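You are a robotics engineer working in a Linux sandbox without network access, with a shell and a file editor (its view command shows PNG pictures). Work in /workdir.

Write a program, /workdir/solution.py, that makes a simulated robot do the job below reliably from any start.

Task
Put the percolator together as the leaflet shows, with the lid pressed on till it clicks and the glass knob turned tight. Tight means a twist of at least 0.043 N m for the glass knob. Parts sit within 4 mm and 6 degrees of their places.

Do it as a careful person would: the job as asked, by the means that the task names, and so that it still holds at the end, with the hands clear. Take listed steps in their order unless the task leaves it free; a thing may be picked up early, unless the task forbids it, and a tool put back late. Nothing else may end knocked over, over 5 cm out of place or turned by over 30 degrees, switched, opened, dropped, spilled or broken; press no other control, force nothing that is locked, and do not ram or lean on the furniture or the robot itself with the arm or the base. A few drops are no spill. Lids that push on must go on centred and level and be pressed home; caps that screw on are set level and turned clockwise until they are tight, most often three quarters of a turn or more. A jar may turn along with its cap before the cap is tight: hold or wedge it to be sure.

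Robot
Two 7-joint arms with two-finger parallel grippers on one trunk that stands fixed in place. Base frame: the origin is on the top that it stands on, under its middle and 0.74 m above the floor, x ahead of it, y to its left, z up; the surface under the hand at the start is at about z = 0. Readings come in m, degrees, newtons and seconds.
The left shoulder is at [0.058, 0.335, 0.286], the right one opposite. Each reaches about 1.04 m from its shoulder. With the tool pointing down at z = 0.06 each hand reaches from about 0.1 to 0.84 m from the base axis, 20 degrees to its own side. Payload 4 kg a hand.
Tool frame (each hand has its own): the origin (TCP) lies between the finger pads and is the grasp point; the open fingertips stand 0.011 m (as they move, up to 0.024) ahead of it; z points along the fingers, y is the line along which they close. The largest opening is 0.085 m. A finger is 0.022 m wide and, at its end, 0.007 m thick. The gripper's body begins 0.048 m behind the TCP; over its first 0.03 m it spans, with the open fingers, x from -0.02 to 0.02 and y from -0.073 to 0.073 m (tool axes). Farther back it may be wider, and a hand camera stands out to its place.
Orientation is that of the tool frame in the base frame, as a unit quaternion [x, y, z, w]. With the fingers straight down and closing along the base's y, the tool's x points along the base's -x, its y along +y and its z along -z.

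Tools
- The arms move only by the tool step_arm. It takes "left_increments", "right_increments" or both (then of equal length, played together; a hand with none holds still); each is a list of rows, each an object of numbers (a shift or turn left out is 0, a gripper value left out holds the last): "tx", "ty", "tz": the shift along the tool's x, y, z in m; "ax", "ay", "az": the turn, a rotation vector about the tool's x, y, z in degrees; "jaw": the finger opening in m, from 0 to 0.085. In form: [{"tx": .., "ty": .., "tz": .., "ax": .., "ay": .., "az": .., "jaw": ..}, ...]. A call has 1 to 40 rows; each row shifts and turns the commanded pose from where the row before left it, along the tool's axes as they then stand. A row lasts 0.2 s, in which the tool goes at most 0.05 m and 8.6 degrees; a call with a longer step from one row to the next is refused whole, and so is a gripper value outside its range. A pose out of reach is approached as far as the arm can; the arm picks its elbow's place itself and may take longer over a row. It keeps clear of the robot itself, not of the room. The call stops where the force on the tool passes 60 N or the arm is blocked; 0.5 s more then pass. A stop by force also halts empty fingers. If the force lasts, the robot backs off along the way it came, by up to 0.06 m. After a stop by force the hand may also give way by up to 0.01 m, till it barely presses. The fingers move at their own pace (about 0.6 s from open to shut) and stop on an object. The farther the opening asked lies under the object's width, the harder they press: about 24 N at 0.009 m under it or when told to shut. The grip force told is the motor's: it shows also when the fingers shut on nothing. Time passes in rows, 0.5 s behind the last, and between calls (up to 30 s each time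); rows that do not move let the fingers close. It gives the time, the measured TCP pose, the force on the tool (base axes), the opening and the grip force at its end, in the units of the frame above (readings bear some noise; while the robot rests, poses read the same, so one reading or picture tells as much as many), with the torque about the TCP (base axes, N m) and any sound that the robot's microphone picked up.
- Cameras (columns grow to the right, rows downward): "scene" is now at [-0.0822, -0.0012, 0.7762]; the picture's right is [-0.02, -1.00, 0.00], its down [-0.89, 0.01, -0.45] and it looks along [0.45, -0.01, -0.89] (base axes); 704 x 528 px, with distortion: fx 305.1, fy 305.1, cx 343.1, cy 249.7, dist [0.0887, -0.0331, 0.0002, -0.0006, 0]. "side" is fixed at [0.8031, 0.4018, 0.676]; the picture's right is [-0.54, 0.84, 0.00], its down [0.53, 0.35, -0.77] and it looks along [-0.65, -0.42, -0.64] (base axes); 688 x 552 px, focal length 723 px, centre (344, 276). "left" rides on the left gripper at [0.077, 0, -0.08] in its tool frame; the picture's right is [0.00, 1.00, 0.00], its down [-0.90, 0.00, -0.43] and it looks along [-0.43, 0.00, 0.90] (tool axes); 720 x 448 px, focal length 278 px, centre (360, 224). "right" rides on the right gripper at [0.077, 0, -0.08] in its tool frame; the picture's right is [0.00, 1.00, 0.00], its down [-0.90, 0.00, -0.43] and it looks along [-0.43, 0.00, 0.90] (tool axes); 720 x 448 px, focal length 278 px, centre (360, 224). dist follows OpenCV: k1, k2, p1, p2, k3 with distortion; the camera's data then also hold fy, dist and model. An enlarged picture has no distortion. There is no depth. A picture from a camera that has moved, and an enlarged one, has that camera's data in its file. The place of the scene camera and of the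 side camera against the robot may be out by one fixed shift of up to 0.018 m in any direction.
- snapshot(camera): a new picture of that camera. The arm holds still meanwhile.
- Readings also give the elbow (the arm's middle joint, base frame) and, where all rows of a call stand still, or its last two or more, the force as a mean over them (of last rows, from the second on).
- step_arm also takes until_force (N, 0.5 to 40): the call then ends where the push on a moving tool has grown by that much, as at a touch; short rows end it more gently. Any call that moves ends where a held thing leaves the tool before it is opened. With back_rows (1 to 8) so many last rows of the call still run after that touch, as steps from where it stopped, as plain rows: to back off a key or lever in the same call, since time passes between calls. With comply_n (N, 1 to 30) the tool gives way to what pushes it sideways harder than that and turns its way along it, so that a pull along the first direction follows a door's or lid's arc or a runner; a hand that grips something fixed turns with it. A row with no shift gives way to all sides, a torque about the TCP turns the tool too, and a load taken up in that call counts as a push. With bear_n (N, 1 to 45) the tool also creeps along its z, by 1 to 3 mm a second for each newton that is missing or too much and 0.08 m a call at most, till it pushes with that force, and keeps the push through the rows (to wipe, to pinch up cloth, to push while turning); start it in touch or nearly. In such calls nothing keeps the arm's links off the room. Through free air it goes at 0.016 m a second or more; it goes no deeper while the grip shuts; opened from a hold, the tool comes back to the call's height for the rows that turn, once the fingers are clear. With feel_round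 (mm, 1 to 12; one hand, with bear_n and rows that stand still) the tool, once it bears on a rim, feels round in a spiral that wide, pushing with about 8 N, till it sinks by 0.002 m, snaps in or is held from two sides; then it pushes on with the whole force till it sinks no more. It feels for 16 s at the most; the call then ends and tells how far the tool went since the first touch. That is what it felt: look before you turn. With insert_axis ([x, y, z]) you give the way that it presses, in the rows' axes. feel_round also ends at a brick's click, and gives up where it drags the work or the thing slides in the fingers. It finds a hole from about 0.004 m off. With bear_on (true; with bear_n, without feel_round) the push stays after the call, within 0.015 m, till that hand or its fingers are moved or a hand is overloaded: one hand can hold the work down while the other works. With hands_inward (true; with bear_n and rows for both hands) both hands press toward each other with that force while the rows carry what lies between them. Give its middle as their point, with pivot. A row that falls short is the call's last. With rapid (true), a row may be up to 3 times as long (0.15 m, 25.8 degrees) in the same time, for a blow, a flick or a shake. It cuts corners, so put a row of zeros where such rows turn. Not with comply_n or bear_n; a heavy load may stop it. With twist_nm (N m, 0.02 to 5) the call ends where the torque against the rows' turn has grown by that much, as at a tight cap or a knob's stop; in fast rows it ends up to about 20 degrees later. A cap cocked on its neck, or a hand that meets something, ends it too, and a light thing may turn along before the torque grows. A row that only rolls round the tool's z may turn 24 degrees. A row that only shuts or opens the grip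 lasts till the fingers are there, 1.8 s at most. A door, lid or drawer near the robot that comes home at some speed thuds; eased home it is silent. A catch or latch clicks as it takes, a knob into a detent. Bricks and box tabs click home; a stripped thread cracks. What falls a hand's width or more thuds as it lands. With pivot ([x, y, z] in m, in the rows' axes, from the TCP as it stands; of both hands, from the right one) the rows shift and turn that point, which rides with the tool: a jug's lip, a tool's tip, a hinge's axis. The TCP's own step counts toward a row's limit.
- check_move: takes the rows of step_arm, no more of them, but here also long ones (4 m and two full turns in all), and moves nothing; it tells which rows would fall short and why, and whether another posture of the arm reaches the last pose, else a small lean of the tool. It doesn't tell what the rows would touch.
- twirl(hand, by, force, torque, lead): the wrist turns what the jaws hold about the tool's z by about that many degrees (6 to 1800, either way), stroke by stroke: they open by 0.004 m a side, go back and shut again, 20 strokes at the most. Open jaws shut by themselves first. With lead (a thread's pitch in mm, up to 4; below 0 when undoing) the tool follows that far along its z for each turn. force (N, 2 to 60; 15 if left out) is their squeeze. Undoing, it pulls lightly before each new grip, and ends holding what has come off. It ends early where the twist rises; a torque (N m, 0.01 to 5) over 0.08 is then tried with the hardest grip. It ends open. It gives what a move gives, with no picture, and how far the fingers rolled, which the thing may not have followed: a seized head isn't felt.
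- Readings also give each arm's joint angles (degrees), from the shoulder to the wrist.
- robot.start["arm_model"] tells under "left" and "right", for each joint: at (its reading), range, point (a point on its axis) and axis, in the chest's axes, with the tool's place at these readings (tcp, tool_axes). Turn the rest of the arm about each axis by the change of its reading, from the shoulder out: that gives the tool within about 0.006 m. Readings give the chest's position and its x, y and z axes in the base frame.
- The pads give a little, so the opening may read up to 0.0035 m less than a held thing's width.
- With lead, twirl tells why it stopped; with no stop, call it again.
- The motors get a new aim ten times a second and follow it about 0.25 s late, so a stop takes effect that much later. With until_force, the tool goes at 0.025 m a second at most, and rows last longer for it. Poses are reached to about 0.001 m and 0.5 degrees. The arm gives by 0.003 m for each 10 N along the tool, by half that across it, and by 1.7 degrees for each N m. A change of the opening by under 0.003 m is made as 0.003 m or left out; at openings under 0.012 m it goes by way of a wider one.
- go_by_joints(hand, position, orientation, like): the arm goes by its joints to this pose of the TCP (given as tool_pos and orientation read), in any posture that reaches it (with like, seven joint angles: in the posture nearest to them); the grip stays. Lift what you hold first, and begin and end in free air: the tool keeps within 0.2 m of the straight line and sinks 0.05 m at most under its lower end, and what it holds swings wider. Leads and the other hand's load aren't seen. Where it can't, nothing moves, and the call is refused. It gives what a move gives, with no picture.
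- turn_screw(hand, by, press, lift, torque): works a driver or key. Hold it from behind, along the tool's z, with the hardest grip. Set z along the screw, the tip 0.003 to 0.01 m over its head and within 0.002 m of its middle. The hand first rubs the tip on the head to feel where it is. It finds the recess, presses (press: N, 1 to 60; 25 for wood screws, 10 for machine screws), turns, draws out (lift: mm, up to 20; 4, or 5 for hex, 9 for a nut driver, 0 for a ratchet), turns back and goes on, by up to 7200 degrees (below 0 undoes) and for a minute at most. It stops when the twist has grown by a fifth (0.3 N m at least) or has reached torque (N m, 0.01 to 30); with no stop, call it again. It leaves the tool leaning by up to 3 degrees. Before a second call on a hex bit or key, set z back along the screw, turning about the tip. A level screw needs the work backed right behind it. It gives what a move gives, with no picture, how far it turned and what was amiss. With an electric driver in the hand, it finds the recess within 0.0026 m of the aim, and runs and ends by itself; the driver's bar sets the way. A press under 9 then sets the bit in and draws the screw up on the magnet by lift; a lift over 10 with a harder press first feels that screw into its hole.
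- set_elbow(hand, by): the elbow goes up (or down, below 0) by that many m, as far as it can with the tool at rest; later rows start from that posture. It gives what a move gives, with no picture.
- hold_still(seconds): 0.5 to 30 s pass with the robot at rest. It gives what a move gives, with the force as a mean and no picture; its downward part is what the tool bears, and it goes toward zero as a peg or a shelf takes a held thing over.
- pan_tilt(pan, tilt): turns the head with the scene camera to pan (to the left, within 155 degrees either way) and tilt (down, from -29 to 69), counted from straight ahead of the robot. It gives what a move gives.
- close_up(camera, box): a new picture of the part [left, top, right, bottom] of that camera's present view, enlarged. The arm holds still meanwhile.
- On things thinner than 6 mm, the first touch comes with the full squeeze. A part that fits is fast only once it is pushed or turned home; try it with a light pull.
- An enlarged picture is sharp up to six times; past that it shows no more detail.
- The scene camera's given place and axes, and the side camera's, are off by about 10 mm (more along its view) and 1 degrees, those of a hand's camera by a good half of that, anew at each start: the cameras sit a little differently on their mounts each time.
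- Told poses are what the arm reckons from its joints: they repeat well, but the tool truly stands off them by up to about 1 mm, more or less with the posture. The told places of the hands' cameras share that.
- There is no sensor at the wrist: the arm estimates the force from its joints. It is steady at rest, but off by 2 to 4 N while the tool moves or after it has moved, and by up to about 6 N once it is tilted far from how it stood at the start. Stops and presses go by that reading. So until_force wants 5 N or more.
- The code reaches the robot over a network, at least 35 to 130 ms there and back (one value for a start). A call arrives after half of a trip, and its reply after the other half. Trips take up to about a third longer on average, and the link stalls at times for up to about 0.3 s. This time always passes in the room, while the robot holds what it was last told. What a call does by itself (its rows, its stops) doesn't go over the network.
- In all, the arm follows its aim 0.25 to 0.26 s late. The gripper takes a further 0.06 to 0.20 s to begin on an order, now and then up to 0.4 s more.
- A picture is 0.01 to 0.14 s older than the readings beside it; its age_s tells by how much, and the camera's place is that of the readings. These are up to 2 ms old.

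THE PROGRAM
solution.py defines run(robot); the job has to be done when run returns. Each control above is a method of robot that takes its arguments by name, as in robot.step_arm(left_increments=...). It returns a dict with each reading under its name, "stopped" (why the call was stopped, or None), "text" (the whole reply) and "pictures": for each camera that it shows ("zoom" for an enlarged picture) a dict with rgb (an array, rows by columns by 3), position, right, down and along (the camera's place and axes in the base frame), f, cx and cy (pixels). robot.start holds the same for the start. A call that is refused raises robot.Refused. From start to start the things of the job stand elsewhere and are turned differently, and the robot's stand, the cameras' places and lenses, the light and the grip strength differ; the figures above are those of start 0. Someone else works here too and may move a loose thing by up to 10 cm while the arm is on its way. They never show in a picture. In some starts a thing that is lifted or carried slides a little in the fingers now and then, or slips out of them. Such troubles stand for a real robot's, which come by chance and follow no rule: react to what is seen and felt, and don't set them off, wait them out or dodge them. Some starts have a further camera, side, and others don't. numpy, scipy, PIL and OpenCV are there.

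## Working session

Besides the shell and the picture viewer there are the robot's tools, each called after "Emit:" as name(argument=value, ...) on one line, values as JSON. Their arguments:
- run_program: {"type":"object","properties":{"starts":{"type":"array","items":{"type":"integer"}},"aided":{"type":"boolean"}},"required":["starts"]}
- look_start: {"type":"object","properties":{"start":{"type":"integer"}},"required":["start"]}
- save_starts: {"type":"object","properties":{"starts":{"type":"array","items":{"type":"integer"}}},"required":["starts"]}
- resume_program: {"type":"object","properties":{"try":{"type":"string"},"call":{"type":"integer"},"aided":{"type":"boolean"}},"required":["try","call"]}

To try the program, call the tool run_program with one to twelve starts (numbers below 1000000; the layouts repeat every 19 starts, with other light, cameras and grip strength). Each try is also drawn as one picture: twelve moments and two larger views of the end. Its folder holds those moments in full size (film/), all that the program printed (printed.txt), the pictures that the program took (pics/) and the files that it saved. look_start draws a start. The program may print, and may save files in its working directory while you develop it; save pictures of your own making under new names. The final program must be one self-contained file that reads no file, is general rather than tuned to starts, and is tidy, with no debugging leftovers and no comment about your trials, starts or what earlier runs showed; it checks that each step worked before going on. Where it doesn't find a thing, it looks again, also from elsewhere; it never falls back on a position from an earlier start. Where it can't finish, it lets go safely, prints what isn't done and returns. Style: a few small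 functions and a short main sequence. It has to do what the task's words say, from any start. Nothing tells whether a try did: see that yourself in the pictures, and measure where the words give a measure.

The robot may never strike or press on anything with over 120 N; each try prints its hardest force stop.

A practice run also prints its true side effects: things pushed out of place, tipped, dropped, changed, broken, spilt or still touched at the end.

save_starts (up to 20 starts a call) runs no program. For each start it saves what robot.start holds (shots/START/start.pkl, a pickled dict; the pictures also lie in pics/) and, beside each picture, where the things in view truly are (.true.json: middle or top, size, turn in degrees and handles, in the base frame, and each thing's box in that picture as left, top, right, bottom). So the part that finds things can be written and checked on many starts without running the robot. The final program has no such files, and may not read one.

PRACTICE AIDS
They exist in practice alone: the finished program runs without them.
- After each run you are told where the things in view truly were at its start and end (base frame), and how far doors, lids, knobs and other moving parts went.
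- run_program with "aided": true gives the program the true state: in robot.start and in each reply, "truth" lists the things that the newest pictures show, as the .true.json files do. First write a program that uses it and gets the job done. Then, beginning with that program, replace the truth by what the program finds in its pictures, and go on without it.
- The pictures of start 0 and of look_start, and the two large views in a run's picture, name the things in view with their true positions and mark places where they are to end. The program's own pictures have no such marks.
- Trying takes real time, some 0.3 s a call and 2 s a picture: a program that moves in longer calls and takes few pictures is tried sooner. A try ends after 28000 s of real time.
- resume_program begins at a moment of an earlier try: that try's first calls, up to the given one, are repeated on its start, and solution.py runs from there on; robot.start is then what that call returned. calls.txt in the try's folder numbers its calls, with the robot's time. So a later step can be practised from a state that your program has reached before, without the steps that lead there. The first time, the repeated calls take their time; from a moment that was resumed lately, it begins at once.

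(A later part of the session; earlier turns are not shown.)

```bash
cd /workdir && ls src dev w | head -80 && wc -l src/*.py && cat src/a_shapes.py src/b_vision.py
```

```text
dev:
build.sh
cal0.py
cal1.py
ed.py
hb.py
hooks.py
lib.py
mkset.py
prof.py
prof2.py
sets.py
t1.py
t_blob.py
t_blob2.py
t_blob3.py
t_cal.py
t_closer.py
t_coil.py
t_crop.py
t_cue.py
t_cue2.py
t_fit.py
t_h.py
t_halo.py
t_k.py
t_leaf.py
t_mc.py
t_places.py
t_plan.py
t_scene.py
t_seen.py
t_show.py
t_size.py
t_small.py
t_spot.py
t_spr.py
t_spr2.py
t_yaw.py
v1.py
x0.py
x1.py
x2.py

src:
a_shapes.py
b_vision.py
c_search.py
d_arm.py
e_plan.py
f_task.py

w:
A.txt
B.txt
a.png
b.png
c.png
cal0.npy
cal8.pkl
kb0.pkl
kb1.pkl
known19.pkl
known20.pkl
known21.pkl
known22.pkl
known23.pkl
known24.pkl
known25.pkl
known26.pkl
known27.pkl
known28.pkl
known29.pkl
known30.pkl
known31.pkl
known32.pkl
known33.pkl
known34.pkl
known35.pkl
known36.pkl
  219 src/a_shapes.py
  218 src/b_vision.py
  154 src/c_search.py
  181 src/d_arm.py
  157 src/e_plan.py
  384 src/f_task.py
 1313 total
"""Puts the percolator together: pump stem, spring, basket, filter disc, spreader plate, lid, glass knob.

Every part is a body of revolution. It is found by laying its outline over the edges in the pictures,
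and the same shapes tell where the hands have room. Lengths are in m and angles in degrees.
"""
from collections import namedtuple
from contextlib import suppress
from copy import copy
from functools import lru_cache, partial
from itertools import pairwise, product

import cv2
import numpy as np
from numpy.linalg import inv, norm
from scipy.optimize import least_squares
from scipy.spatial import KDTree
from scipy.spatial.transform import Rotation

# ---------------------------------------------------------------- shapes

# Half sections as (radius, height) in mm, counterclockwise.
SECTIONS = {
    'pot': [(0, 0), (56, 0), (52.55, 129), (49.55, 129), (52.5, 4), (0, 4)],
    'stem': [(0, 0), (27.1, 0), (24.1, 7), (4.4, 13.5), (4.4, 41), (7.5, 41), (7.5, 44), (4.4, 44), (4.4, 138),
             (3.5, 142), (2.6, 142), (2.6, 120), (0, 120)],
    'tip': [(2.6, 0), (4.3, 0), (4.4, 8), (3.5, 12), (2.6, 12)],
    'spring': [(5.1, 0), (6.6, 0), (6.7, 3.5), (6.75, 7.1), (6.75, 10.6), (6.7, 14.2), (6.6, 17.7), (5.1, 17.7)],
    'basket': [(5.3, 0), (41, 0), (41.3, 47.4), (42.5, 50), (39.9, 50), (38.5, 4), (6.7, 4), (6.7, 49), (5.5, 49)],
    'filter': [(7.8, 0), (36.1, 0), (36.1, 2), (10.7, 2), (10.7, 16), (7.8, 16)],
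    'spreader': [(5.5, 0), (43.1, 0), (43.1, 2), (8.6, 2), (8.6, 14), (5.9, 14)],
    'lid': [(11.3, 15), (45.8, 7), (45.8, 0), (48, 0), (49.4, 7), (53.7, 7), (53.7, 9), (14.9, 18), (14.9, 28),
            (11.3, 28)],
    'knob': [(7, 0), (10.2, 0), (10.4, 8), (16.4, 8), (16.4, 24.2), (12, 31.2), (0, 31.2), (0, 28), (7, 24.2)],
}
# Chains of lines in mm, each with its radius: the pot's spout and handle, and the leaflet's sheet, which faces its -x.
WIRES = {
    'fittings': [(0, [(-51, 16, 129), (-74, 0, 129), (-51, -16, 129)]),
                 (7, [(56, 0, 110), (86, 0, 110), (96, 0, 103), (99, 0, 88), (99, 0, 66), (88, 0, 34)])],
    'leaflet': [(0, [(-96, -210, 3), (-96, 210, 3), (57, 210, 265), (57, -210, 265), (-96, -210, 3)])],
}
# The tilts at which a part can lie on the table.
RESTS = {'stem': [0, 99], 'spring': [0, 90], 'basket': [0, 88, 180], 'filter': [0, 152, 180], 'spreader': [0, 161, 180],
         'lid': [0, 154, 180], 'knob': [0, 90, 122, 180]}
UP = np.array([0., 0., 1.])
STAR = np.vstack([np.eye(3), -np.eye(3)])


def unit(v):
    return v / (norm(v, axis=-1, keepdims=True) + 1e-12)


def pose(place=(0, 0, 0), yaw=0., pitch=0., roll=0.):
    matrix = np.eye(4)
    for axis, turn in ((2, yaw), (1, pitch), (0, roll)):
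        if turn:
            matrix = matrix @ nudge(np.radians(turn) * np.eye(6)[3 + axis])
    matrix[:3, 3] = place
    return matrix


def nudge(change):
    """The pose for a shift (m) and a rotation vector (radians)."""
    matrix = np.eye(4)
    matrix[:3, :3], matrix[:3, 3] = cv2.Rodrigues(np.array(change[3:], float))[0], change[:3]
    return matrix


def carry(matrix, points):
    return np.asarray(points) @ matrix[:3, :3].T + matrix[:3, 3]


def heading(v):
    return np.degrees(np.arctan2(v[1], v[0]))


def wrap(degrees):
    return (degrees + 180) % 360 - 180


def angle(a, b):
    return np.degrees(np.arccos(np.clip(unit(a) @ unit(b), -1, 1)))


def along(corners, gap):
    """Points on a chain of straight lines, and the lines' directions there."""
    rows = [np.r_[a + t * (b - a), unit(b - a)] for a, b in pairwise(corners)
            for n in [int(norm(b - a) / gap) + 1] for t in (np.arange(n) + .5) / n]
    return np.hsplit(np.array(rows), 2)


def ring(radius, height, count):
    a = np.linspace(0, 2 * np.pi, count, endpoint=False)
    return np.c_[radius * np.cos(a), radius * np.sin(a), height + 0 * a], np.c_[-np.sin(a), np.cos(a), 0 * a]


@lru_cache
def distance_table(name):
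    """Signed distance to the section at 4 cells a mm, by height (from -50 mm) and radius."""
    solid = np.zeros((1000, 800), np.uint8)
    for side in (1, -1):
        corners = (np.array(SECTIONS[name]) * [side, 1] + [100, 50]) * 4
        cv2.fillPoly(solid, [np.round(corners * 16).astype(np.int32)], 1, shift=4)
    table = cv2.distanceTransform(1 - solid, cv2.DIST_L2, 5) - cv2.distanceTransform(solid, cv2.DIST_L2, 5)
    return (table[:, 400:] + 1) / 4000


@lru_cache
def shape(name):
    """A thing's section and wires, in m."""
    return (np.reshape(SECTIONS.get(name, []), (-1, 2)) / 1000,
            [(radius / 1000, np.array(corners) / 1000) for radius, corners in WIRES.get(name, [])])


@lru_cache
def skin(name):
    """Points all over a thing's surface."""
    section, wires = shape(name)
    if name == 'leaflet':
        side = along(np.vstack([wires[0][1][1:3], (0.096, 0, 0.003)]) * [1, 0, 1], 0.012)[0]
        return np.vstack([side + [0, y, 0] for y in np.linspace(-0.21, 0.21, 36)])
    if wires:
        return np.vstack([along(corners, 0.004)[0] + radius * way for radius, corners in wires for way in STAR])
    steps = along(np.vstack([section, section[0]]), 0.008)[0]
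    return np.vstack([ring(r, h, int(r / 0.001) + 6)[0] for r, h in np.vstack([section, steps])])


class Thing:
    """A named shape at a pose. Its z is its axis, from the middle of its foot upward."""

    def __init__(self, name, at=np.eye(4), match=0.):
        self.name, self.at, self.match = name, at, match
        self.section, self.wires = shape(name)
        extent = [*self.section] + [(norm(corner[:2]), corner[2]) for _, corners in self.wires for corner in corners]
        self.radius, self.height = np.max(extent, 0)
        self.size = np.hypot(self.radius, self.height / 2)
        self.foot, self.axis = at[:3, 3], at[:3, 2]
        self.middle, self.top = self.foot + self.axis * self.height / 2, self.foot + self.axis * self.height
        self.tilt = angle(self.axis, UP)

    def moved(self, by):
        return Thing(self.name, by @ self.at, self.match)

    def points(self):
        return carry(self.at, skin(self.name))

    def pieces(self):
        """Convex sets of points that together make up the thing."""
        rings = [ring(r, h, 24)[0] for r, h in self.section]
        pieces = [np.vstack(pair) for pair in pairwise(rings)]
        pieces += [np.vstack(corners + 1.3 * radius * STAR[:, None]) for radius, corners in self.wires]
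        return [carry(self.at, piece) for piece in pieces]

    def distance(self, points):
        local = carry(inv(self.at), points)
        row, column = (local[..., 2] + 0.05) * 4000, np.hypot(local[..., 0], local[..., 1]) * 4000
        i, j = np.clip(row, 0, 999), np.minimum(column, 399)
        return distance_table(self.name)[(i + .5).astype(int), (j + .5).astype(int)] + np.hypot(row - i, column - j) / 4000

    def outline(self, eye, gap):
        """Points and directions, in the thing's own frame, of its edges as seen from the eye."""
        eye, glass, lines = carry(inv(self.at), eye), self.name == 'knob', []
        for radius, corners in self.wires:
            points, ways = along(corners, gap / 2)
            lines += [(points + side * unit(np.cross(ways, eye - points)), ways) for side in {radius, -radius}]
        for (r0, h0), (r, h), (r1, h1) in zip(np.roll(self.section, 1, 0), self.section, np.roll(self.section, -1, 0)):
            if r > 0 and (glass or (r - r0) * (h1 - h) > (h - h0) * (r1 - r)):
                points, ways = ring(r, h, int(2 * np.pi * (r + 0.2 * self.size) / gap))
                out, up = points[:, :2] @ eye[:2] / r - r, eye[2] - h
                facing = (out * (h - h0) > up * (r - r0)) | (out * (h1 - h) > up * (r1 - r))
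                lines.append((points[facing], ways[facing]))
            if abs(h1 - h) > 0.003 and r + r1 > 0 and (glass or h1 > h):
                cosine = (r + (r1 - r) / (h1 - h) * (eye[2] - h)) / norm(eye[:2])
                for side in (1, -1) if abs(cosine) < 1 else ():
                    turn = pose(yaw=heading(eye) + side * np.degrees(np.arccos(cosine)))
                    lines.append(along(carry(turn, [(r, 0, h), (r1, 0, h1)]), gap))
        points, ways = map(np.vstack, zip(*lines))
        shown = ~hidden(points, eye, [Thing(self.name)], 2 * self.size)
        return points[shown], ways[shown]


def lying(name, middle, yaw, tilt):
    """A thing with its middle here, tilted toward the yaw."""
    return Thing(name, pose(middle, yaw, tilt) @ pose(-Thing(name).middle))


def hidden(points, eye, solids, depth=0.16):
    """Which of the points the solids hide from the eye."""
    opaque = [solid for solid in solids if len(solid.section) and solid.name != 'knob']
    if not opaque:
        return np.zeros(len(points), bool)
    rays = points[:, None] + unit(eye - points)[:, None] * np.arange(0.0008, depth, 0.001)[:, None]
    return np.any([solid.distance(rays).min(1) < 0 for solid in opaque], 0)


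def fingertip(opening):
    """How far the fingertips stand ahead of the tool's origin."""
    return 0.024 - 9 * (opening / 2 - 0.005) ** 2


class Hand:
    """The gripper, its camera and the wrist as boxes, mirrored in the tool's y."""

    def __init__(self, at, opening):
        self.at = at
        g, t = 500 * opening, 1000 * fingertip(opening)
        self.boxes = np.array([
            [(-11, g, t - 38), (11, g + 7, t)], [(-8, g, t - 40), (8, g + 14, t - 7)],
            [(-19, g, t - 54), (19, g + 19, t - 40)], [(-19, 6, -48), (19, g + 33, t - 52)],
            [(-20, -9, -80), (20, 73, -48)], [(-40, -9, -150), (40, 62, -78)], [(-48, -9, -330), (48, 48, -150)],
            [(30, -9, -120), (98, 20, -84)], [(30, -9, -205), (85, 46, -150)]]) / 1000

    def distance(self, points):
        local = carry(inv(self.at), points)[..., None, :]
        local[..., 1] = abs(local[..., 1])
        return np.maximum(self.boxes[:, 0] - local, local - self.boxes[:, 1]).max(-1).min(-1)

    def pieces(self):
        corners = np.array([list(product(*box.T)) for box in self.boxes])
        return carry(self.at, np.vstack([corners, corners * [1, -1, 1]]))


# ---------------------------------------------------------------- seeing

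FAINT = 1.5e-4  # squared contrast at which an edge counts half
STRONG = 2e-3  # the same for edges as strong as those of bright wire
ROUGH = 1e-4  # how far a thing's radius may differ from its shape's


class View:
    """A picture and the place of its camera, put right by the mount's known error."""

    def __init__(self, picture, mount=np.eye(4)):
        self.told = pose(picture['position'])
        self.told[:3, :3] = Rotation.from_matrix(np.c_[picture['right'], picture['down'], picture['along']]).as_matrix()
        self.to_camera = inv(self.told @ mount)
        self.eye = (self.told @ mount)[:3, 3]
        self.f, self.centre = float(picture['f']), np.array([picture['cx'], picture['cy']]) - 0.5
        self.image = np.sqrt(picture['rgb'].astype(np.float32) / 255 + 0.02)
        self.open, self.fields, self.gain = np.zeros(self.image.shape[:2], np.uint8), {}, 1
        self.open[4:-4, 4:-4] = 1

    def cover(self, solids):
        """A copy of the view that takes no notice of where these solids show."""
        view = copy(self)
        view.open = self.open.copy()
        for piece in (piece for solid in solids for piece in solid.pieces()):
            if carry(self.to_camera, piece)[:, 2].min() > 0.01:
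                hull = cv2.convexHull(self.project(piece).astype(np.int32))
                cv2.fillConvexPoly(view.open, hull, 0)
                cv2.polylines(view.open, [hull], True, 0, 5)
        return view

    def suited(self, name):
        """A copy of the view in which the faint edges of the glass knob count as much as those of other things."""
        view = copy(self)
        view.gain = 3 if name == 'knob' else 1
        return view

    def project(self, points):
        local = carry(self.to_camera, points)
        return local[..., :2] / np.maximum(local[..., 2:], 0.01) * self.f + self.centre

    def pixel(self, point):
        """The size of a pixel at that point."""
        return max(carry(self.to_camera, point)[2], 0.01) / self.f

    def shows(self, points):
        column, row = np.clip(self.project(points), 0, np.array(self.open.shape[::-1]) - 1).astype(int).T
        return self.open[row, column] > 0

    def normals(self, points, ways):
        return unit(self.project(points + 1e-4 * ways) - self.project(points))[:, ::-1] * [1, -1]

    def field(self, blur):
        """Squared contrast, with the edge's direction as a doubled angle, and the same squashed to 0..1."""
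        key = blur, gain = round(max(blur, 1) * 2) / 2, self.gain
        if key not in self.fields:
            smooth = cv2.GaussianBlur(self.image, (0, 0), blur)
            smooth += 1.5 * (smooth - smooth.mean(2, keepdims=True))
            x, y = (cv2.Sobel(smooth, -1, *way, scale=gain * blur / 8) for way in ((1, 0), (0, 1)))
            field = np.dstack([(x * x - y * y).sum(2), (2 * x * y).sum(2)])
            self.fields[key] = field, field / (norm(field, axis=2, keepdims=True) + FAINT)
        return self.fields[key]

    def edges(self, points, ways, reach):
        """For each point the edge next to it: its pixel, its normal, its strength (0..1) and its doubt in pixels."""
        size = self.pixel(points.mean(0))
        span, normals = max(reach / size, 1.5), self.normals(points, ways)
        steps = np.linspace(-span, span, 41)
        pixels = self.project(points)[:, None] + normals[:, None] * steps[:, None]
        field = self.field(max(span / 8, 0.00015 / size))[0]
        across = (cv2.remap(field, pixels.astype(np.float32), None, cv2.INTER_CUBIC) * doubled(normals)[:, None]).sum(2)
        peak = (across[:, 1:-1] > across[:, :-2]) & (across[:, 1:-1] >= across[:, 2:])
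        contrast = np.sqrt(np.maximum(across[:, 1:-1], 0)) * peak
        best = (contrast / (contrast + 0.03) * np.exp(-1.5 * (steps[1:-1] / span) ** 2)).argmax(1)
        rows = np.arange(len(points))
        squared = contrast[rows, best] ** 2
        return pixels[rows, best + 1], normals, squared / (squared + FAINT), np.full(len(points), span / 3)

    def sample(self, image, weights, points, shifts):
        """For each shift, the weighted sum of the image's values at the points."""
        points, sums = np.float32(carry(self.to_camera, points)), []
        for moves in np.array_split(np.float32(shifts @ self.to_camera[:3, :3].T), len(shifts) // 5000 + 1):
            x, y, z = (points[:, k] + moves[:, k, None] for k in range(3))
            column, row = (self.f * u / np.maximum(z, 0.01) + c for u, c in zip((x, y), self.centre.tolist()))
            sums.append(cv2.remap(image, column, row, cv2.INTER_LINEAR).reshape(len(moves), -1) @ np.float32(weights))
        return np.concatenate(sums)

    def agreement(self, points, ways, grain, shifts=np.zeros((1, 3))):
        """For each shift, how well the picture's edges run along these lines: about 0 by chance, 1 at best."""
        field = self.field(grain / self.pixel(points.mean(0)))[1] * self.open[..., None]
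        return self.sample(field, doubled(self.normals(points, ways)).ravel() / len(points), points, shifts)

    def marks(self, thing, solids=()):
        """The part of a thing's outline that is in plain view, and its share of what the solids leave free."""
        points, ways = thing.outline(self.eye, thing.size / 22)
        placed = carry(thing.at, points)
        due = ~hidden(placed, self.eye, solids)
        shown = due & self.shows(placed)
        return points[shown], ways[shown], shown.sum() / max(due.sum(), 1)

    def enclosure(self, coil, shifts):
        """For each shift, the agreement of a coil's rings, the outermost above all, less the strong edges just outside it."""
        points, ways = coil.outline(self.eye, coil.size / 10)
        points, rings, ways = carry(coil.at, points), abs(ways[:, 2]) < 0.5, ways @ coil.at[:3, :3].T
        pixels, size = np.float32(self.project(points)), self.pixel(coil.middle)
        hull = cv2.convexHull(pixels)
        rim = np.array([cv2.pointPolygonTest(hull, pixel, True) for pixel in pixels.tolist()]) < 1e-4 / size
        out = unit(np.cross(ways, self.eye - points))
        out *= np.sign(((points - coil.middle) * out).sum(1, keepdims=True))
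        outside = np.vstack([(points + gap * out)[rim] for gap in (0.0006, 0.0012)])
        contrast = norm(self.field(0.00015 / size)[0], axis=2) * self.open
        score = self.sample(contrast / (contrast + STRONG), np.full(len(outside), -0.7 / len(outside)), outside, shifts)
        for weight, some in ((0.7, rim), (0.35, ~rim)):
            if (some := some & rings & self.shows(points)).any():
                score += weight * self.agreement(points[some], ways[some], 0.00015, shifts)
        return score

    def evidence(self, thing, solids):
        """The agreement of those of a thing's edges that the solids alone would not show."""
        others = [carry(solid.at, solid.outline(self.eye, 0.001)[0]) for solid in solids]
        others = np.vstack([points[~hidden(points, self.eye, solids)] for points in others])
        points, ways, _ = self.marks(thing, solids)
        points, ways = carry(thing.at, points), ways @ thing.at[:3, :3].T
        own = KDTree(self.project(others)).query(self.project(points))[0] * self.pixel(thing.middle) > 0.0013
        return self.agreement(points[own], ways[own], 0.0003)[0] if own.any() else 0


def doubled(normals):
    return np.c_[normals[:, 0] ** 2 - normals[:, 1] ** 2, 2 * normals[:, 0] * normals[:, 1]]


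def fit(thing, views, slack, reach, span=0., solids=(), frame=np.eye(4)):
    """The thing, drawn onto the edges within reach of its outline, with how well it then matches them.

    The slack (three shifts in mm, three turns in degrees) is given in the frame's axes and holds the change back.
    A second edge close by can trap the outline, so the fit also starts from the best shifts within the span.
    """
    seen = [(view.suited(thing.name), *view.marks(thing, solids)) for view in views]
    seen = [sight for sight in seen if len(sight[1]) > 15]
    if not seen:
        return Thing(thing.name, thing.at)
    frame = np.c_[frame[:, :3], [*thing.middle, 1]]
    slack = np.r_[np.divide(slack[:3], 1000), np.radians(slack[3:]), ROUGH / thing.radius]
    local = inv(frame) @ thing.at
    if thing.name == 'spring' and views[-1].pixel(thing.middle) < 0.00025 and not solids:
        return fit_coil(thing, views, slack, max(span, 0.003), frame)

    def outlines(change):
        at, swell = frame @ nudge((change * slack)[:6]) @ local, change[6] * slack[6]
        return at, [(view, carry(at, points + swell * (points - UP * thing.height / 2)), ways @ at[:3, :3].T)
                    for view, points, ways, _ in seen]

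    def across(change, normals):
        return (np.vstack([view.project(points) for view, points, _ in outlines(change)[1]]) * normals).sum(1)

    def drawn(change):
        for near in np.geomspace(max(reach, 0.0006), 0.0006, 4):
            found = [view.edges(points, ways, near) for view, points, ways in outlines(change)[1]]
            pixels, normals, strength, doubt = map(np.concatenate, zip(*found))
            lie = across(change, normals)
            slope = np.array([across(change + step, normals) - lie for step in 1e-3 * np.eye(7)]) * 1e3 / doubt
            miss = (lie - (pixels * normals).sum(1)) / doubt
            for _ in range(6):
                weighted = slope * strength / (1 + miss ** 2) / 4
                step = np.linalg.solve(weighted @ slope.T + np.eye(7), weighted @ miss + change)
                change, miss = change - step, miss - step @ slope
        at, lines = outlines(change)
        return Thing(thing.name, at, scores(lines, 0.0003, np.zeros((1, 3)))[0] * min(1, 2 * max(share for *_, share in seen)))

    starts = np.zeros((1, 3))
    if span:
        steps = [np.linspace(-far, far, 2 * min(int(far / 0.0005), 10) + 1) for far in np.minimum(span, 3 * slack[:3])]
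        shifts = np.stack(np.meshgrid(*steps), -1).reshape(-1, 3)
        met = scores(outlines(np.zeros(7))[1], max(span / 15, 0.0003), shifts @ frame[:3, :3].T, 150) - 8 * norm(shifts, axis=1)
        starts = np.vstack([starts, peaks(shifts, met, 0.0015, 2)[0]])
    fits = [drawn(np.r_[start / slack[:3].clip(1e-9), np.zeros(4)]) for start in starts]
    return max(fits, key=lambda other: other.match - 5 * norm(other.middle - thing.middle))


def fit_coil(thing, views, slack, span, frame):
    """Seen from close by, the spring is full of edges that would draw an outline astray. So all poses near it are tried."""
    ray, steps = unit(thing.middle - views[-1].eye), np.arange(-span, span, 0.00025)
    across = unit(np.cross(ray, thing.axis))
    shifts = np.stack(np.meshgrid(steps, steps, np.arange(-0.008, 0.0085, 0.001)), -1).reshape(-1, 3)
    shifts = shifts @ [across, np.cross(ray, across), ray]
    strange = ((shifts @ frame[:3, :3] / slack[:3]) ** 2).sum(1)
    shifts, strange, fits = shifts[strange < 12], strange[strange < 12], []
    for turn in np.arange(-15, 16, 5) if slack[3:6].any() else [0]:
        turned = thing.moved(frame @ nudge(np.r_[0, 0, 0, np.radians(turn) * np.eye(3)[slack[3:6].argmax()]]) @ inv(frame))
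        met = np.mean([view.enclosure(turned, shifts) for view in views], 0) - 0.015 * strange - 0.004 * abs(turn)
        fits.append(Thing(thing.name, pose(shifts[met.argmax()]) @ turned.at, met.max()))
    return max(fits, key=lambda other: other.match)


def scores(lines, grain, shifts, most=5000):
    """The agreement over several views, at about so many points in each at most."""
    return np.average([view.agreement(points[some], ways[some], grain, shifts) for view, points, ways in lines
                       for some in [slice(None, None, len(points) // most + 1)]], 0, [len(line[1]) for line in lines])


def peaks(shifts, met, gap, count):
    """The best shifts that lie this far apart, and their scores."""
    met, chosen = met.copy(), []
    while len(chosen) < count and met.max() > -1:
        chosen.append((shifts[met.argmax()], met.max()))
        met[norm(shifts - chosen[-1][0], axis=1) < gap] = -1
    return list(zip(*chosen))


def scan(view, thing, shifts, grain):
    """The thing at those of the shifts where its outline meets most edges."""
    points, ways = thing.outline(view.eye, thing.size / 8)
    lines = [(view.suited(thing.name), carry(thing.at, points), ways @ thing.at[:3, :3].T)]
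    shifts = shifts[np.argsort(-scores(lines, grain, shifts, 40))[:max(len(shifts) // 30, 50)]]
    return [Thing(thing.name, pose(shift) @ thing.at, score)
            for shift, score in zip(*peaks(shifts, scores(lines, grain, shifts), 2 * grain, 2))]
```

```bash
cd /workdir && cat src/c_search.py src/d_arm.py
```

```text
def apart(things, gap, count):
    """The best matches, leaving out those that repeat a better one."""
    best = []
    for thing in sorted(things, key=lambda thing: -thing.match):
        if len(best) < count and all(norm(thing.foot - other.foot) + norm(thing.top - other.top) > gap for other in best):
            best.append(thing)
    return best


def rests(name, more={}):
    """The tilts at which a thing can lie still, each with the height of its middle."""
    section = shape(name)[0] - [0, Thing(name).height / 2]
    return [(tilt, (section @ [np.sin(a), -np.cos(a)]).max())
            for tilt in RESTS.get(name, [0]) + more.get(name, []) for a in [np.radians(tilt)]]


def grid(centre, span, step):
    steps = np.arange(-span, span + step / 2, step)
    return np.stack(np.meshgrid(steps + centre[0], steps + centre[1], 0), -1).reshape(-1, 3)


def search(view, name, centre, span, tilts):
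    """Candidates for a thing at one of these rests, within the span round the centre."""
    model = Thing(name)
    grain = max(model.size / 25, view.pixel(np.r_[centre[:2], 0]))
    cells = int(span / (0.1 * view.eye[2])) + 1
    found = []
    for cell, (tilt, height) in product(grid(centre, span - span / cells, 2 * span / cells), tilts):
        if view.shows(grid(cell, span / cells, span / cells / 2) + UP * height).any():
            for yaw in np.linspace(0, 360, int(1.5 * model.size / grain) if 1 < tilt < 179 else 1, endpoint=False):
                thing = lying(name, cell + UP * (0.004 + height), yaw, tilt)
                found += scan(view, thing, grid((0, 0), span / cells, 1.5 * grain), grain)
    return apart(found, 6 * grain, 4)


def from_above(view, centre, span, step):
    """The picture as a map of the plane in which small parts lie, with the map's places and where they are in view."""
    places = grid(centre, span, step) + UP * 0.016
    places = places.reshape(round(len(places) ** .5), -1, 3)
    pixels = view.project(places).astype(np.float32)
    top = cv2.remap(view.image, pixels, None, cv2.INTER_LINEAR, borderMode=cv2.BORDER_REPLICATE)
    return top, places, cv2.remap(view.open, pixels, None, cv2.INTER_NEAREST).astype(np.float32)


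def greenness(image):
    return np.log(image + 0.05) @ np.float32([-0.7, 1, -0.3]) / 0.014


def spots(view, name, centre, span):
    """Places that are greener (the knob) or more glittering (the spring) than all round them, with a weight up to 1."""
    top, places, shown = from_above(view, centre, span + 0.03, 0.001)
    size = Thing(name).size * 1000
    cue = greenness(top) if name == 'knob' else np.sqrt(abs(cv2.cornerMinEigenVal(top.mean(2), 5))) / 0.06
    share = cv2.GaussianBlur(shown, (0, 0), 0.3 * size)
    cue = np.where(share > 0.5, cv2.GaussianBlur(cue * shown, (0, 0), 0.3 * size) / (share + 1e-6), -np.inf)
    around = np.sort([np.roll(cue, step[:2].astype(int), (0, 1)) for step in ring(1.4 * size, 0, 16)[0]], 0)[-2]
    cue = np.where((share > 0.7) & (around > -np.inf), cue - np.maximum(around, -100), 0)
    if name == 'knob':
        cue *= cv2.GaussianBlur(top[..., 1], (0, 0), 0.3 * size) > 0.75 * np.percentile(top[..., 1], 85)
    peaks = (cue == cv2.dilate(cue, np.ones((25, 25)))) & (cue > 0.3)
    return [(min(cue[peaks][k], 1), places[peaks][k]) for k in np.argsort(-cue[peaks])[:3]]


def silhouettes(view, name, spot):
    """For each rest of the knob or the spring, the poses in which it best covers the green or the glitter at the spot."""
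    step = Thing(name).size / 20
    top, _, shown = from_above(view, spot, 40 * step, step)
    closed, opened = (cv2.morphologyEx(top.mean(2), way, np.ones((5, 5))) for way in (cv2.MORPH_CLOSE, cv2.MORPH_OPEN))
    cue = greenness(top) if name == 'knob' else np.sqrt(closed - opened)
    cue = cv2.GaussianBlur(np.where(shown, cue, np.median(cue)), (0, 0), 0.8)

    def covering(thing):
        mask = np.zeros((57, 57), np.float32)
        for piece in thing.pieces():
            shadow = view.eye + (piece - view.eye) * (spot[2] - view.eye[2]) / (piece[:, 2:] - view.eye[2])
            cv2.fillConvexPoly(mask, cv2.convexHull(np.int32(((shadow - spot)[:, :2] / step + 28) * 16)), 1, shift=4)
        _, match, _, (x, y) = cv2.minMaxLoc(cv2.matchTemplate(cue, mask, cv2.TM_CCOEFF_NORMED))
        return Thing(name, pose(((x - 12) * step, (y - 12) * step, 0)) @ thing.at, match)

    for tilt, height in rests(name):
        yaws = range(0, 360 if name == 'knob' else 180, 10) if 1 < tilt < 179 else [0]
        yield from apart([covering(lying(name, (*spot[:2], 0.004 + height), yaw, tilt)) for yaw in yaws], 30 * step, 3)


def outside(spread, place):
    """How far a place lies outside the spread of points that are known to be over the table."""
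    return max(0, -cv2.pointPolygonTest(spread, place[:2], True))


def bare_places(views, spread):
    """Places on the table, each with a cost that grows with the edges round it, the more so outside the spread."""
    def cost(place):
        view = min(views, key=lambda view: norm(view.project(place) - np.array(view.open.shape[::-1]) / 2))
        pixels = np.float32(view.project(grid(place, 0.04, 0.002))[None])
        contrast = np.percentile(norm(cv2.remap(view.field(2)[0], pixels, None, cv2.INTER_LINEAR), axis=2), 98) ** .5
        return 400 * contrast + (200 + 8000 * contrast) * outside(spread, place)

    places = [(cost(place), place) for place in grid((0.65, 0), 0.45, 0.05)]
    return [(price + 30 * norm(place - [0.35, 0, 0]), place) for price, place in places if price < 45]


def refit(thing, views, reach, span):
    """The fit of a thing at rest. Only wide parts can lean on something, and only lying ones have a heading."""
    lean = 3 if thing.size > 0.03 and thing.name != 'pot' else 0
    return fit(thing, views, (5, 5, 5, lean, lean, 10 if 30 < thing.tilt < 150 else 0), reach, span)


def find(view, name, centre, span, fallen=False):
    """Matches for a thing within the span round the centre. The knob and the spring are judged by their silhouettes too."""
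    def fitted(thing):
        return refit(thing, [view], thing.size / 30, thing.size / 8)

    if name in ('knob', 'spring'):
        return [Thing(name, thing.at, weight * rough.match * max(thing.match, 0) ** .5)
                for weight, spot in spots(view, name, centre, span)
                for rough in silhouettes(view, name, spot) for thing in [fitted(rough)]]
    found = [fitted(thing) for thing in search(view, name, centre, span, rests(name)[:None if fallen else 1])]
    lengths = [len(thing.outline(view.eye, thing.size / 22)[0]) for thing in found]
    # A rest that accounts for fewer edges counts less.
    return [Thing(name, thing.at, thing.match * (length / max(lengths)) ** .5) for thing, length in zip(found, lengths)]


def best(things):
    return max(things, key=lambda thing: thing.match, default=None)


def seen(thing):
    """Whether a match is good enough to go by."""
    return thing is not None and thing.match > (0.28 if thing.name == 'spring' else 0.35)


def find_fittings(views, pot, solids, yaw=None):
    """The pot's spout and handle, and with them the way that it is turned. A known yaw holds unless they show clearly."""
    def tried(other):
        thing = Thing('fittings', pose(pot.foot, other))
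        marks = [(view, *view.marks(thing, [pot, *solids])[:2]) for view in views]
        met = sum(view.agreement(carry(thing.at, points), ways @ thing.at[:3, :3].T, 0.002)[0] * len(points)
                  for view, points, ways in marks if len(points))
        return met / (1 + sum(len(mark[1]) for mark in marks)) ** .5 - 2 * (yaw is not None and abs(wrap(other - yaw)) > 25)

    clearness, rough = max((tried(other), other) for other in range(0, 360, 3))
    if clearness < 3 and yaw is not None:
        return Thing('fittings', pose(pot.foot, yaw))
    return fit(Thing('fittings', pose(pot.foot, rough)), views, (0, 0, 0, 0, 0, 3), 0.003, solids=[pot, *solids])


def find_leaflet(wide, views):
    """The leaflet is tried wherever its printed side would face the wide view."""
    found = [thing for yaw in range(-120, 121, 4)
             for thing in scan(wide, Thing('leaflet', pose((0.5, 0, 0), yaw)), grid((0, 0), 0.45, 0.01), 0.006)]
    rough = [fit(thing, [wide], (20, 20, 10, 0, 0, 5), 0.02) for thing in apart(found, 0.05, 6)]
    return best(fit(thing, views, (20, 20, 10, 1, 1, 3), 0.01) for thing in rough)


# ---------------------------------------------------------------- arms

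DOWN = pose(roll=180)
UPPER_ARM, FOREARM, HAND = 0.421, 0.314, 0.31
CRUISE = 0.22  # height of the tool over the table when it goes about
AT_HOME = [-23, -3, 0, 98, 0, 85, 23]  # the joint angles of a parked arm


class Trouble(Exception):
    """A step did not work."""


class OutOfReach(Trouble):
    """An arm stayed short of where it was sent."""


def tool_pose(place, yaw=0., lean=0., roll=0.):
    """A hand that points down with its camera toward the yaw, and is then leant so that the camera rises."""
    return pose(place, yaw) @ DOWN @ pose(pitch=lean, roll=roll)


def attitude(at):
    """The yaw, lean and roll of a tool pose."""
    return heading(at[:, 0]), 90 - angle(at[:3, 0], UP), heading(-at[2, [2, 1]])


def raised(at, by):
    return pose(UP * by) @ at


def aloft(at, height=CRUISE):
    return raised(at, max(0, height - at[2, 3]))


def gap_between(a, b):
    """How far two poses lie apart, with a degree counted as 2 mm."""
    return norm(a[:3, 3] - b[:3, 3]) + 0.002 * np.degrees(Rotation.from_matrix(a[:3, :3].T @ b[:3, :3]).magnitude())


def rows_through(poses):
    steps = [inv(a) @ b for a, b in pairwise(poses)]
    rows = [np.r_[step[:3, 3], Rotation.from_matrix(step[:3, :3]).as_rotvec(degrees=True)] for step in steps]
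    return [dict(zip(('tx', 'ty', 'tz', 'ax', 'ay', 'az'), row.tolist())) for row in rows]


def room(at, opening, points, held=None):
    """The least distance from the hand, and from what it holds, to any of the points."""
    points = points[norm(points - at[:3, 3] + 0.08 * at[:3, 2], axis=1) < 0.28]
    solids = [Hand(at, opening)] + ([held.moved(at)] if held else [])
    return min(solid.distance(points).min(initial=1) for solid in solids)


def close_up(robot, camera, full, point, radius):
    """An enlarged picture round a point of the camera's full view."""
    size = np.array(full.open.shape[::-1])
    half = np.clip(2 * radius / full.pixel(point) / size[1], 1 / 6, 1) * size / 2
    middle = np.clip(full.project(point), half, size - half)
    return robot.close_up(camera=camera, box=np.r_[middle - half, middle + half].round().tolist())['pictures']['zoom']


class Arm:
    def __init__(self, robot, name, side):
        self.robot, self.name, self.side = robot, name, side
        self.shoulder = np.array([0.058, 0.335 * side, 0.286])
        self.home = tool_pose((0.33, 0.45 * side, 0.37))
        self.mount, self.held, self.clicked = np.eye(4), None, False
        self.tried = []  # grasps and goals that have not got the present part in
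        self.read(robot.start)
        self.first_at, self.first_view = self.at, View(robot.start['pictures'][name])

    def read(self, reply):
        self.at = pose(reply[self.name + '_tool_pos'])
        self.at[:3, :3] = Rotation.from_quat(reply[self.name + '_orientation']).as_matrix()
        self.opening = reply[self.name + '_gripper_width']
        self.joints = np.array(reply[self.name + '_joint angles'])
        self.clicked |= any(sound in line for line in reply['text'].splitlines() if line.startswith('heard')
                            for sound in ('snap', 'click'))

    def wrist(self, at):
        return at[:3, 3] - HAND * at[:3, 2] - self.shoulder

    def strain(self, at):
        """Grows from 0 toward the limits of reach, and is infinite beyond them."""
        wrist = self.wrist(at)
        span, twist = norm(wrist), abs(wrap(heading(at[:, 0]) - heading(wrist)))
        from_other_arm = np.hypot(wrist[0], wrist[1] + 2 * self.shoulder[1])
        if not 0.27 < span < 0.715 or wrist[0] < 0.03 or twist > 135 or from_other_arm < 0.19:
            return np.inf
        slope = np.arcsin(wrist[2] / span) - np.arccos((span ** 2 + FOREARM ** 2 - UPPER_ARM ** 2) / (2 * span * FOREARM))
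        bend = angle(pose(yaw=heading(wrist), pitch=-np.degrees(slope))[:3, 0], at[:3, 2])
        return twist / 40 + 200 * max(0, 0.3 - span, span - 0.68) + max(0, bend - 100) if bend < 112 else np.inf

    def way(self, start, goal, stride):
        """The poses from start to goal, turning the way round that the last joint allows."""
        ends = []
        for at, twist in ((start, -self.side * self.joints[6] * (start is self.at)), (goal, 0)):
            (yaw, lean, roll), ahead = attitude(at), heading(self.wrist(at)) + twist
            ends.append(np.r_[at[:3, 3], ahead + wrap(yaw - ahead), lean, roll])
        change = ends[1] - ends[0]
        count = int(max(norm(change[:3]) / stride, abs(change[3:]).sum() / 7)) + 1
        return [tool_pose(stance[:3], *stance[3:]) for stance in np.linspace(*ends, count + 1)]

    def step(self, rows, **options):
        """Plays the rows, and tells whether they ran to their end."""
        width = self.opening
        for first in range(0, len(rows), 40):
            reply = self.robot.step_arm(**{self.name + '_increments': rows[first:first + 40]}, **options)
            self.read(reply)
            if self.held and (self.opening < width - 0.004 or 'left the tool' in (reply['stopped'] or '')):
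                name, self.held, self.tried = self.held.name, None, []
                raise Trouble(f'the {name} left the fingers')
            if reply['stopped']:
                return False
        return True

    def reaches(self, stops):
        """Whether the robot itself holds that the arm can go through these poses."""
        poses = [self.at]
        for stop in stops:
            way = self.way(poses[-1], stop, 0.04)
            poses += [way[len(way) * k // 4] for k in (1, 2, 3)] + [stop]
        return 'fall short' not in self.robot.check_move(**{self.name + '_increments': rows_through(poses)})['text']

    def move(self, goal, stride=0.04, **options):
        return self.step(rows_through(self.way(self.at, goal, stride)), **options)

    def go(self, goal):
        for _ in range(3):
            if gap_between(self.at, goal) < 0.008:
                return
            if not self.move(goal):
                raise Trouble(f'the {self.name} arm met something')
        if gap_between(self.at, goal) > 0.02:
            raise OutOfReach(f'the {self.name} arm fell short')

    def lower(self, goal):
        """Goes gently to the goal, or till something is touched."""
        if self.move(goal, 0.005, until_force=8) and gap_between(self.at, goal) > 0.012:
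            raise OutOfReach(f'the {self.name} arm fell short')

    def travel(self, goal, points):
        """Up, across at the lowest height that is clear of the points, and down."""
        def legs(height):
            return aloft(self.at, height), aloft(goal, height)

        def clearance(height):
            return min([0.025] + [room(at, self.opening, points, self.held) for at in self.way(*legs(height), 0.02)[1:-1]])

        if gap_between(*legs(1)) > 0.02:
            heights = np.arange(np.clip(goal[2, 3], CRUISE, 0.3), 0.45, 0.04)
            for at in legs(next((z for z in heights if clearance(z) >= 0.025), 0) or max(heights, key=clearance)):
                self.go(at)
        self.go(goal)

    def park(self, points):
        """Goes home, and there brings the joints back to the middle of their ranges."""
        with suppress(OutOfReach):
            self.travel(self.home, points)
        if abs(self.joints - AT_HOME).max() > 30:
            self.go(aloft(self.at, 0.35))
            turn = Rotation.from_matrix(self.home[:3, :3]).as_quat().tolist()
            self.read(self.robot.go_by_joints(hand=self.name, position=self.home[:3, 3].tolist(), orientation=turn, like=AT_HOME))

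    def jaw(self, opening):
        self.held = None
        self.step([{'jaw': min(opening, 0.085)}])

    def look(self, point, radius):
        """A view round the point, with the hand itself left out."""
        picture = close_up(self.robot, self.name, self.first_view, carry(self.first_at @ inv(self.at), point), radius)
        return View(picture, self.mount).cover([Hand(self.at, self.opening)])

    def check_grip(self):
        """Measures where the held part sits in the fingers, in which it may have slid."""
        part = self.held.moved(self.at)
        view = self.look(part.middle, 1.3 * part.size + 0.008)
        part = fit(part, [view], (1.6, 0.5, 3, 0.5, 2, 0), 0.0015, 0.009, frame=self.at)
        if part.match > 0.3:
            self.held = part.moved(inv(self.at))
```

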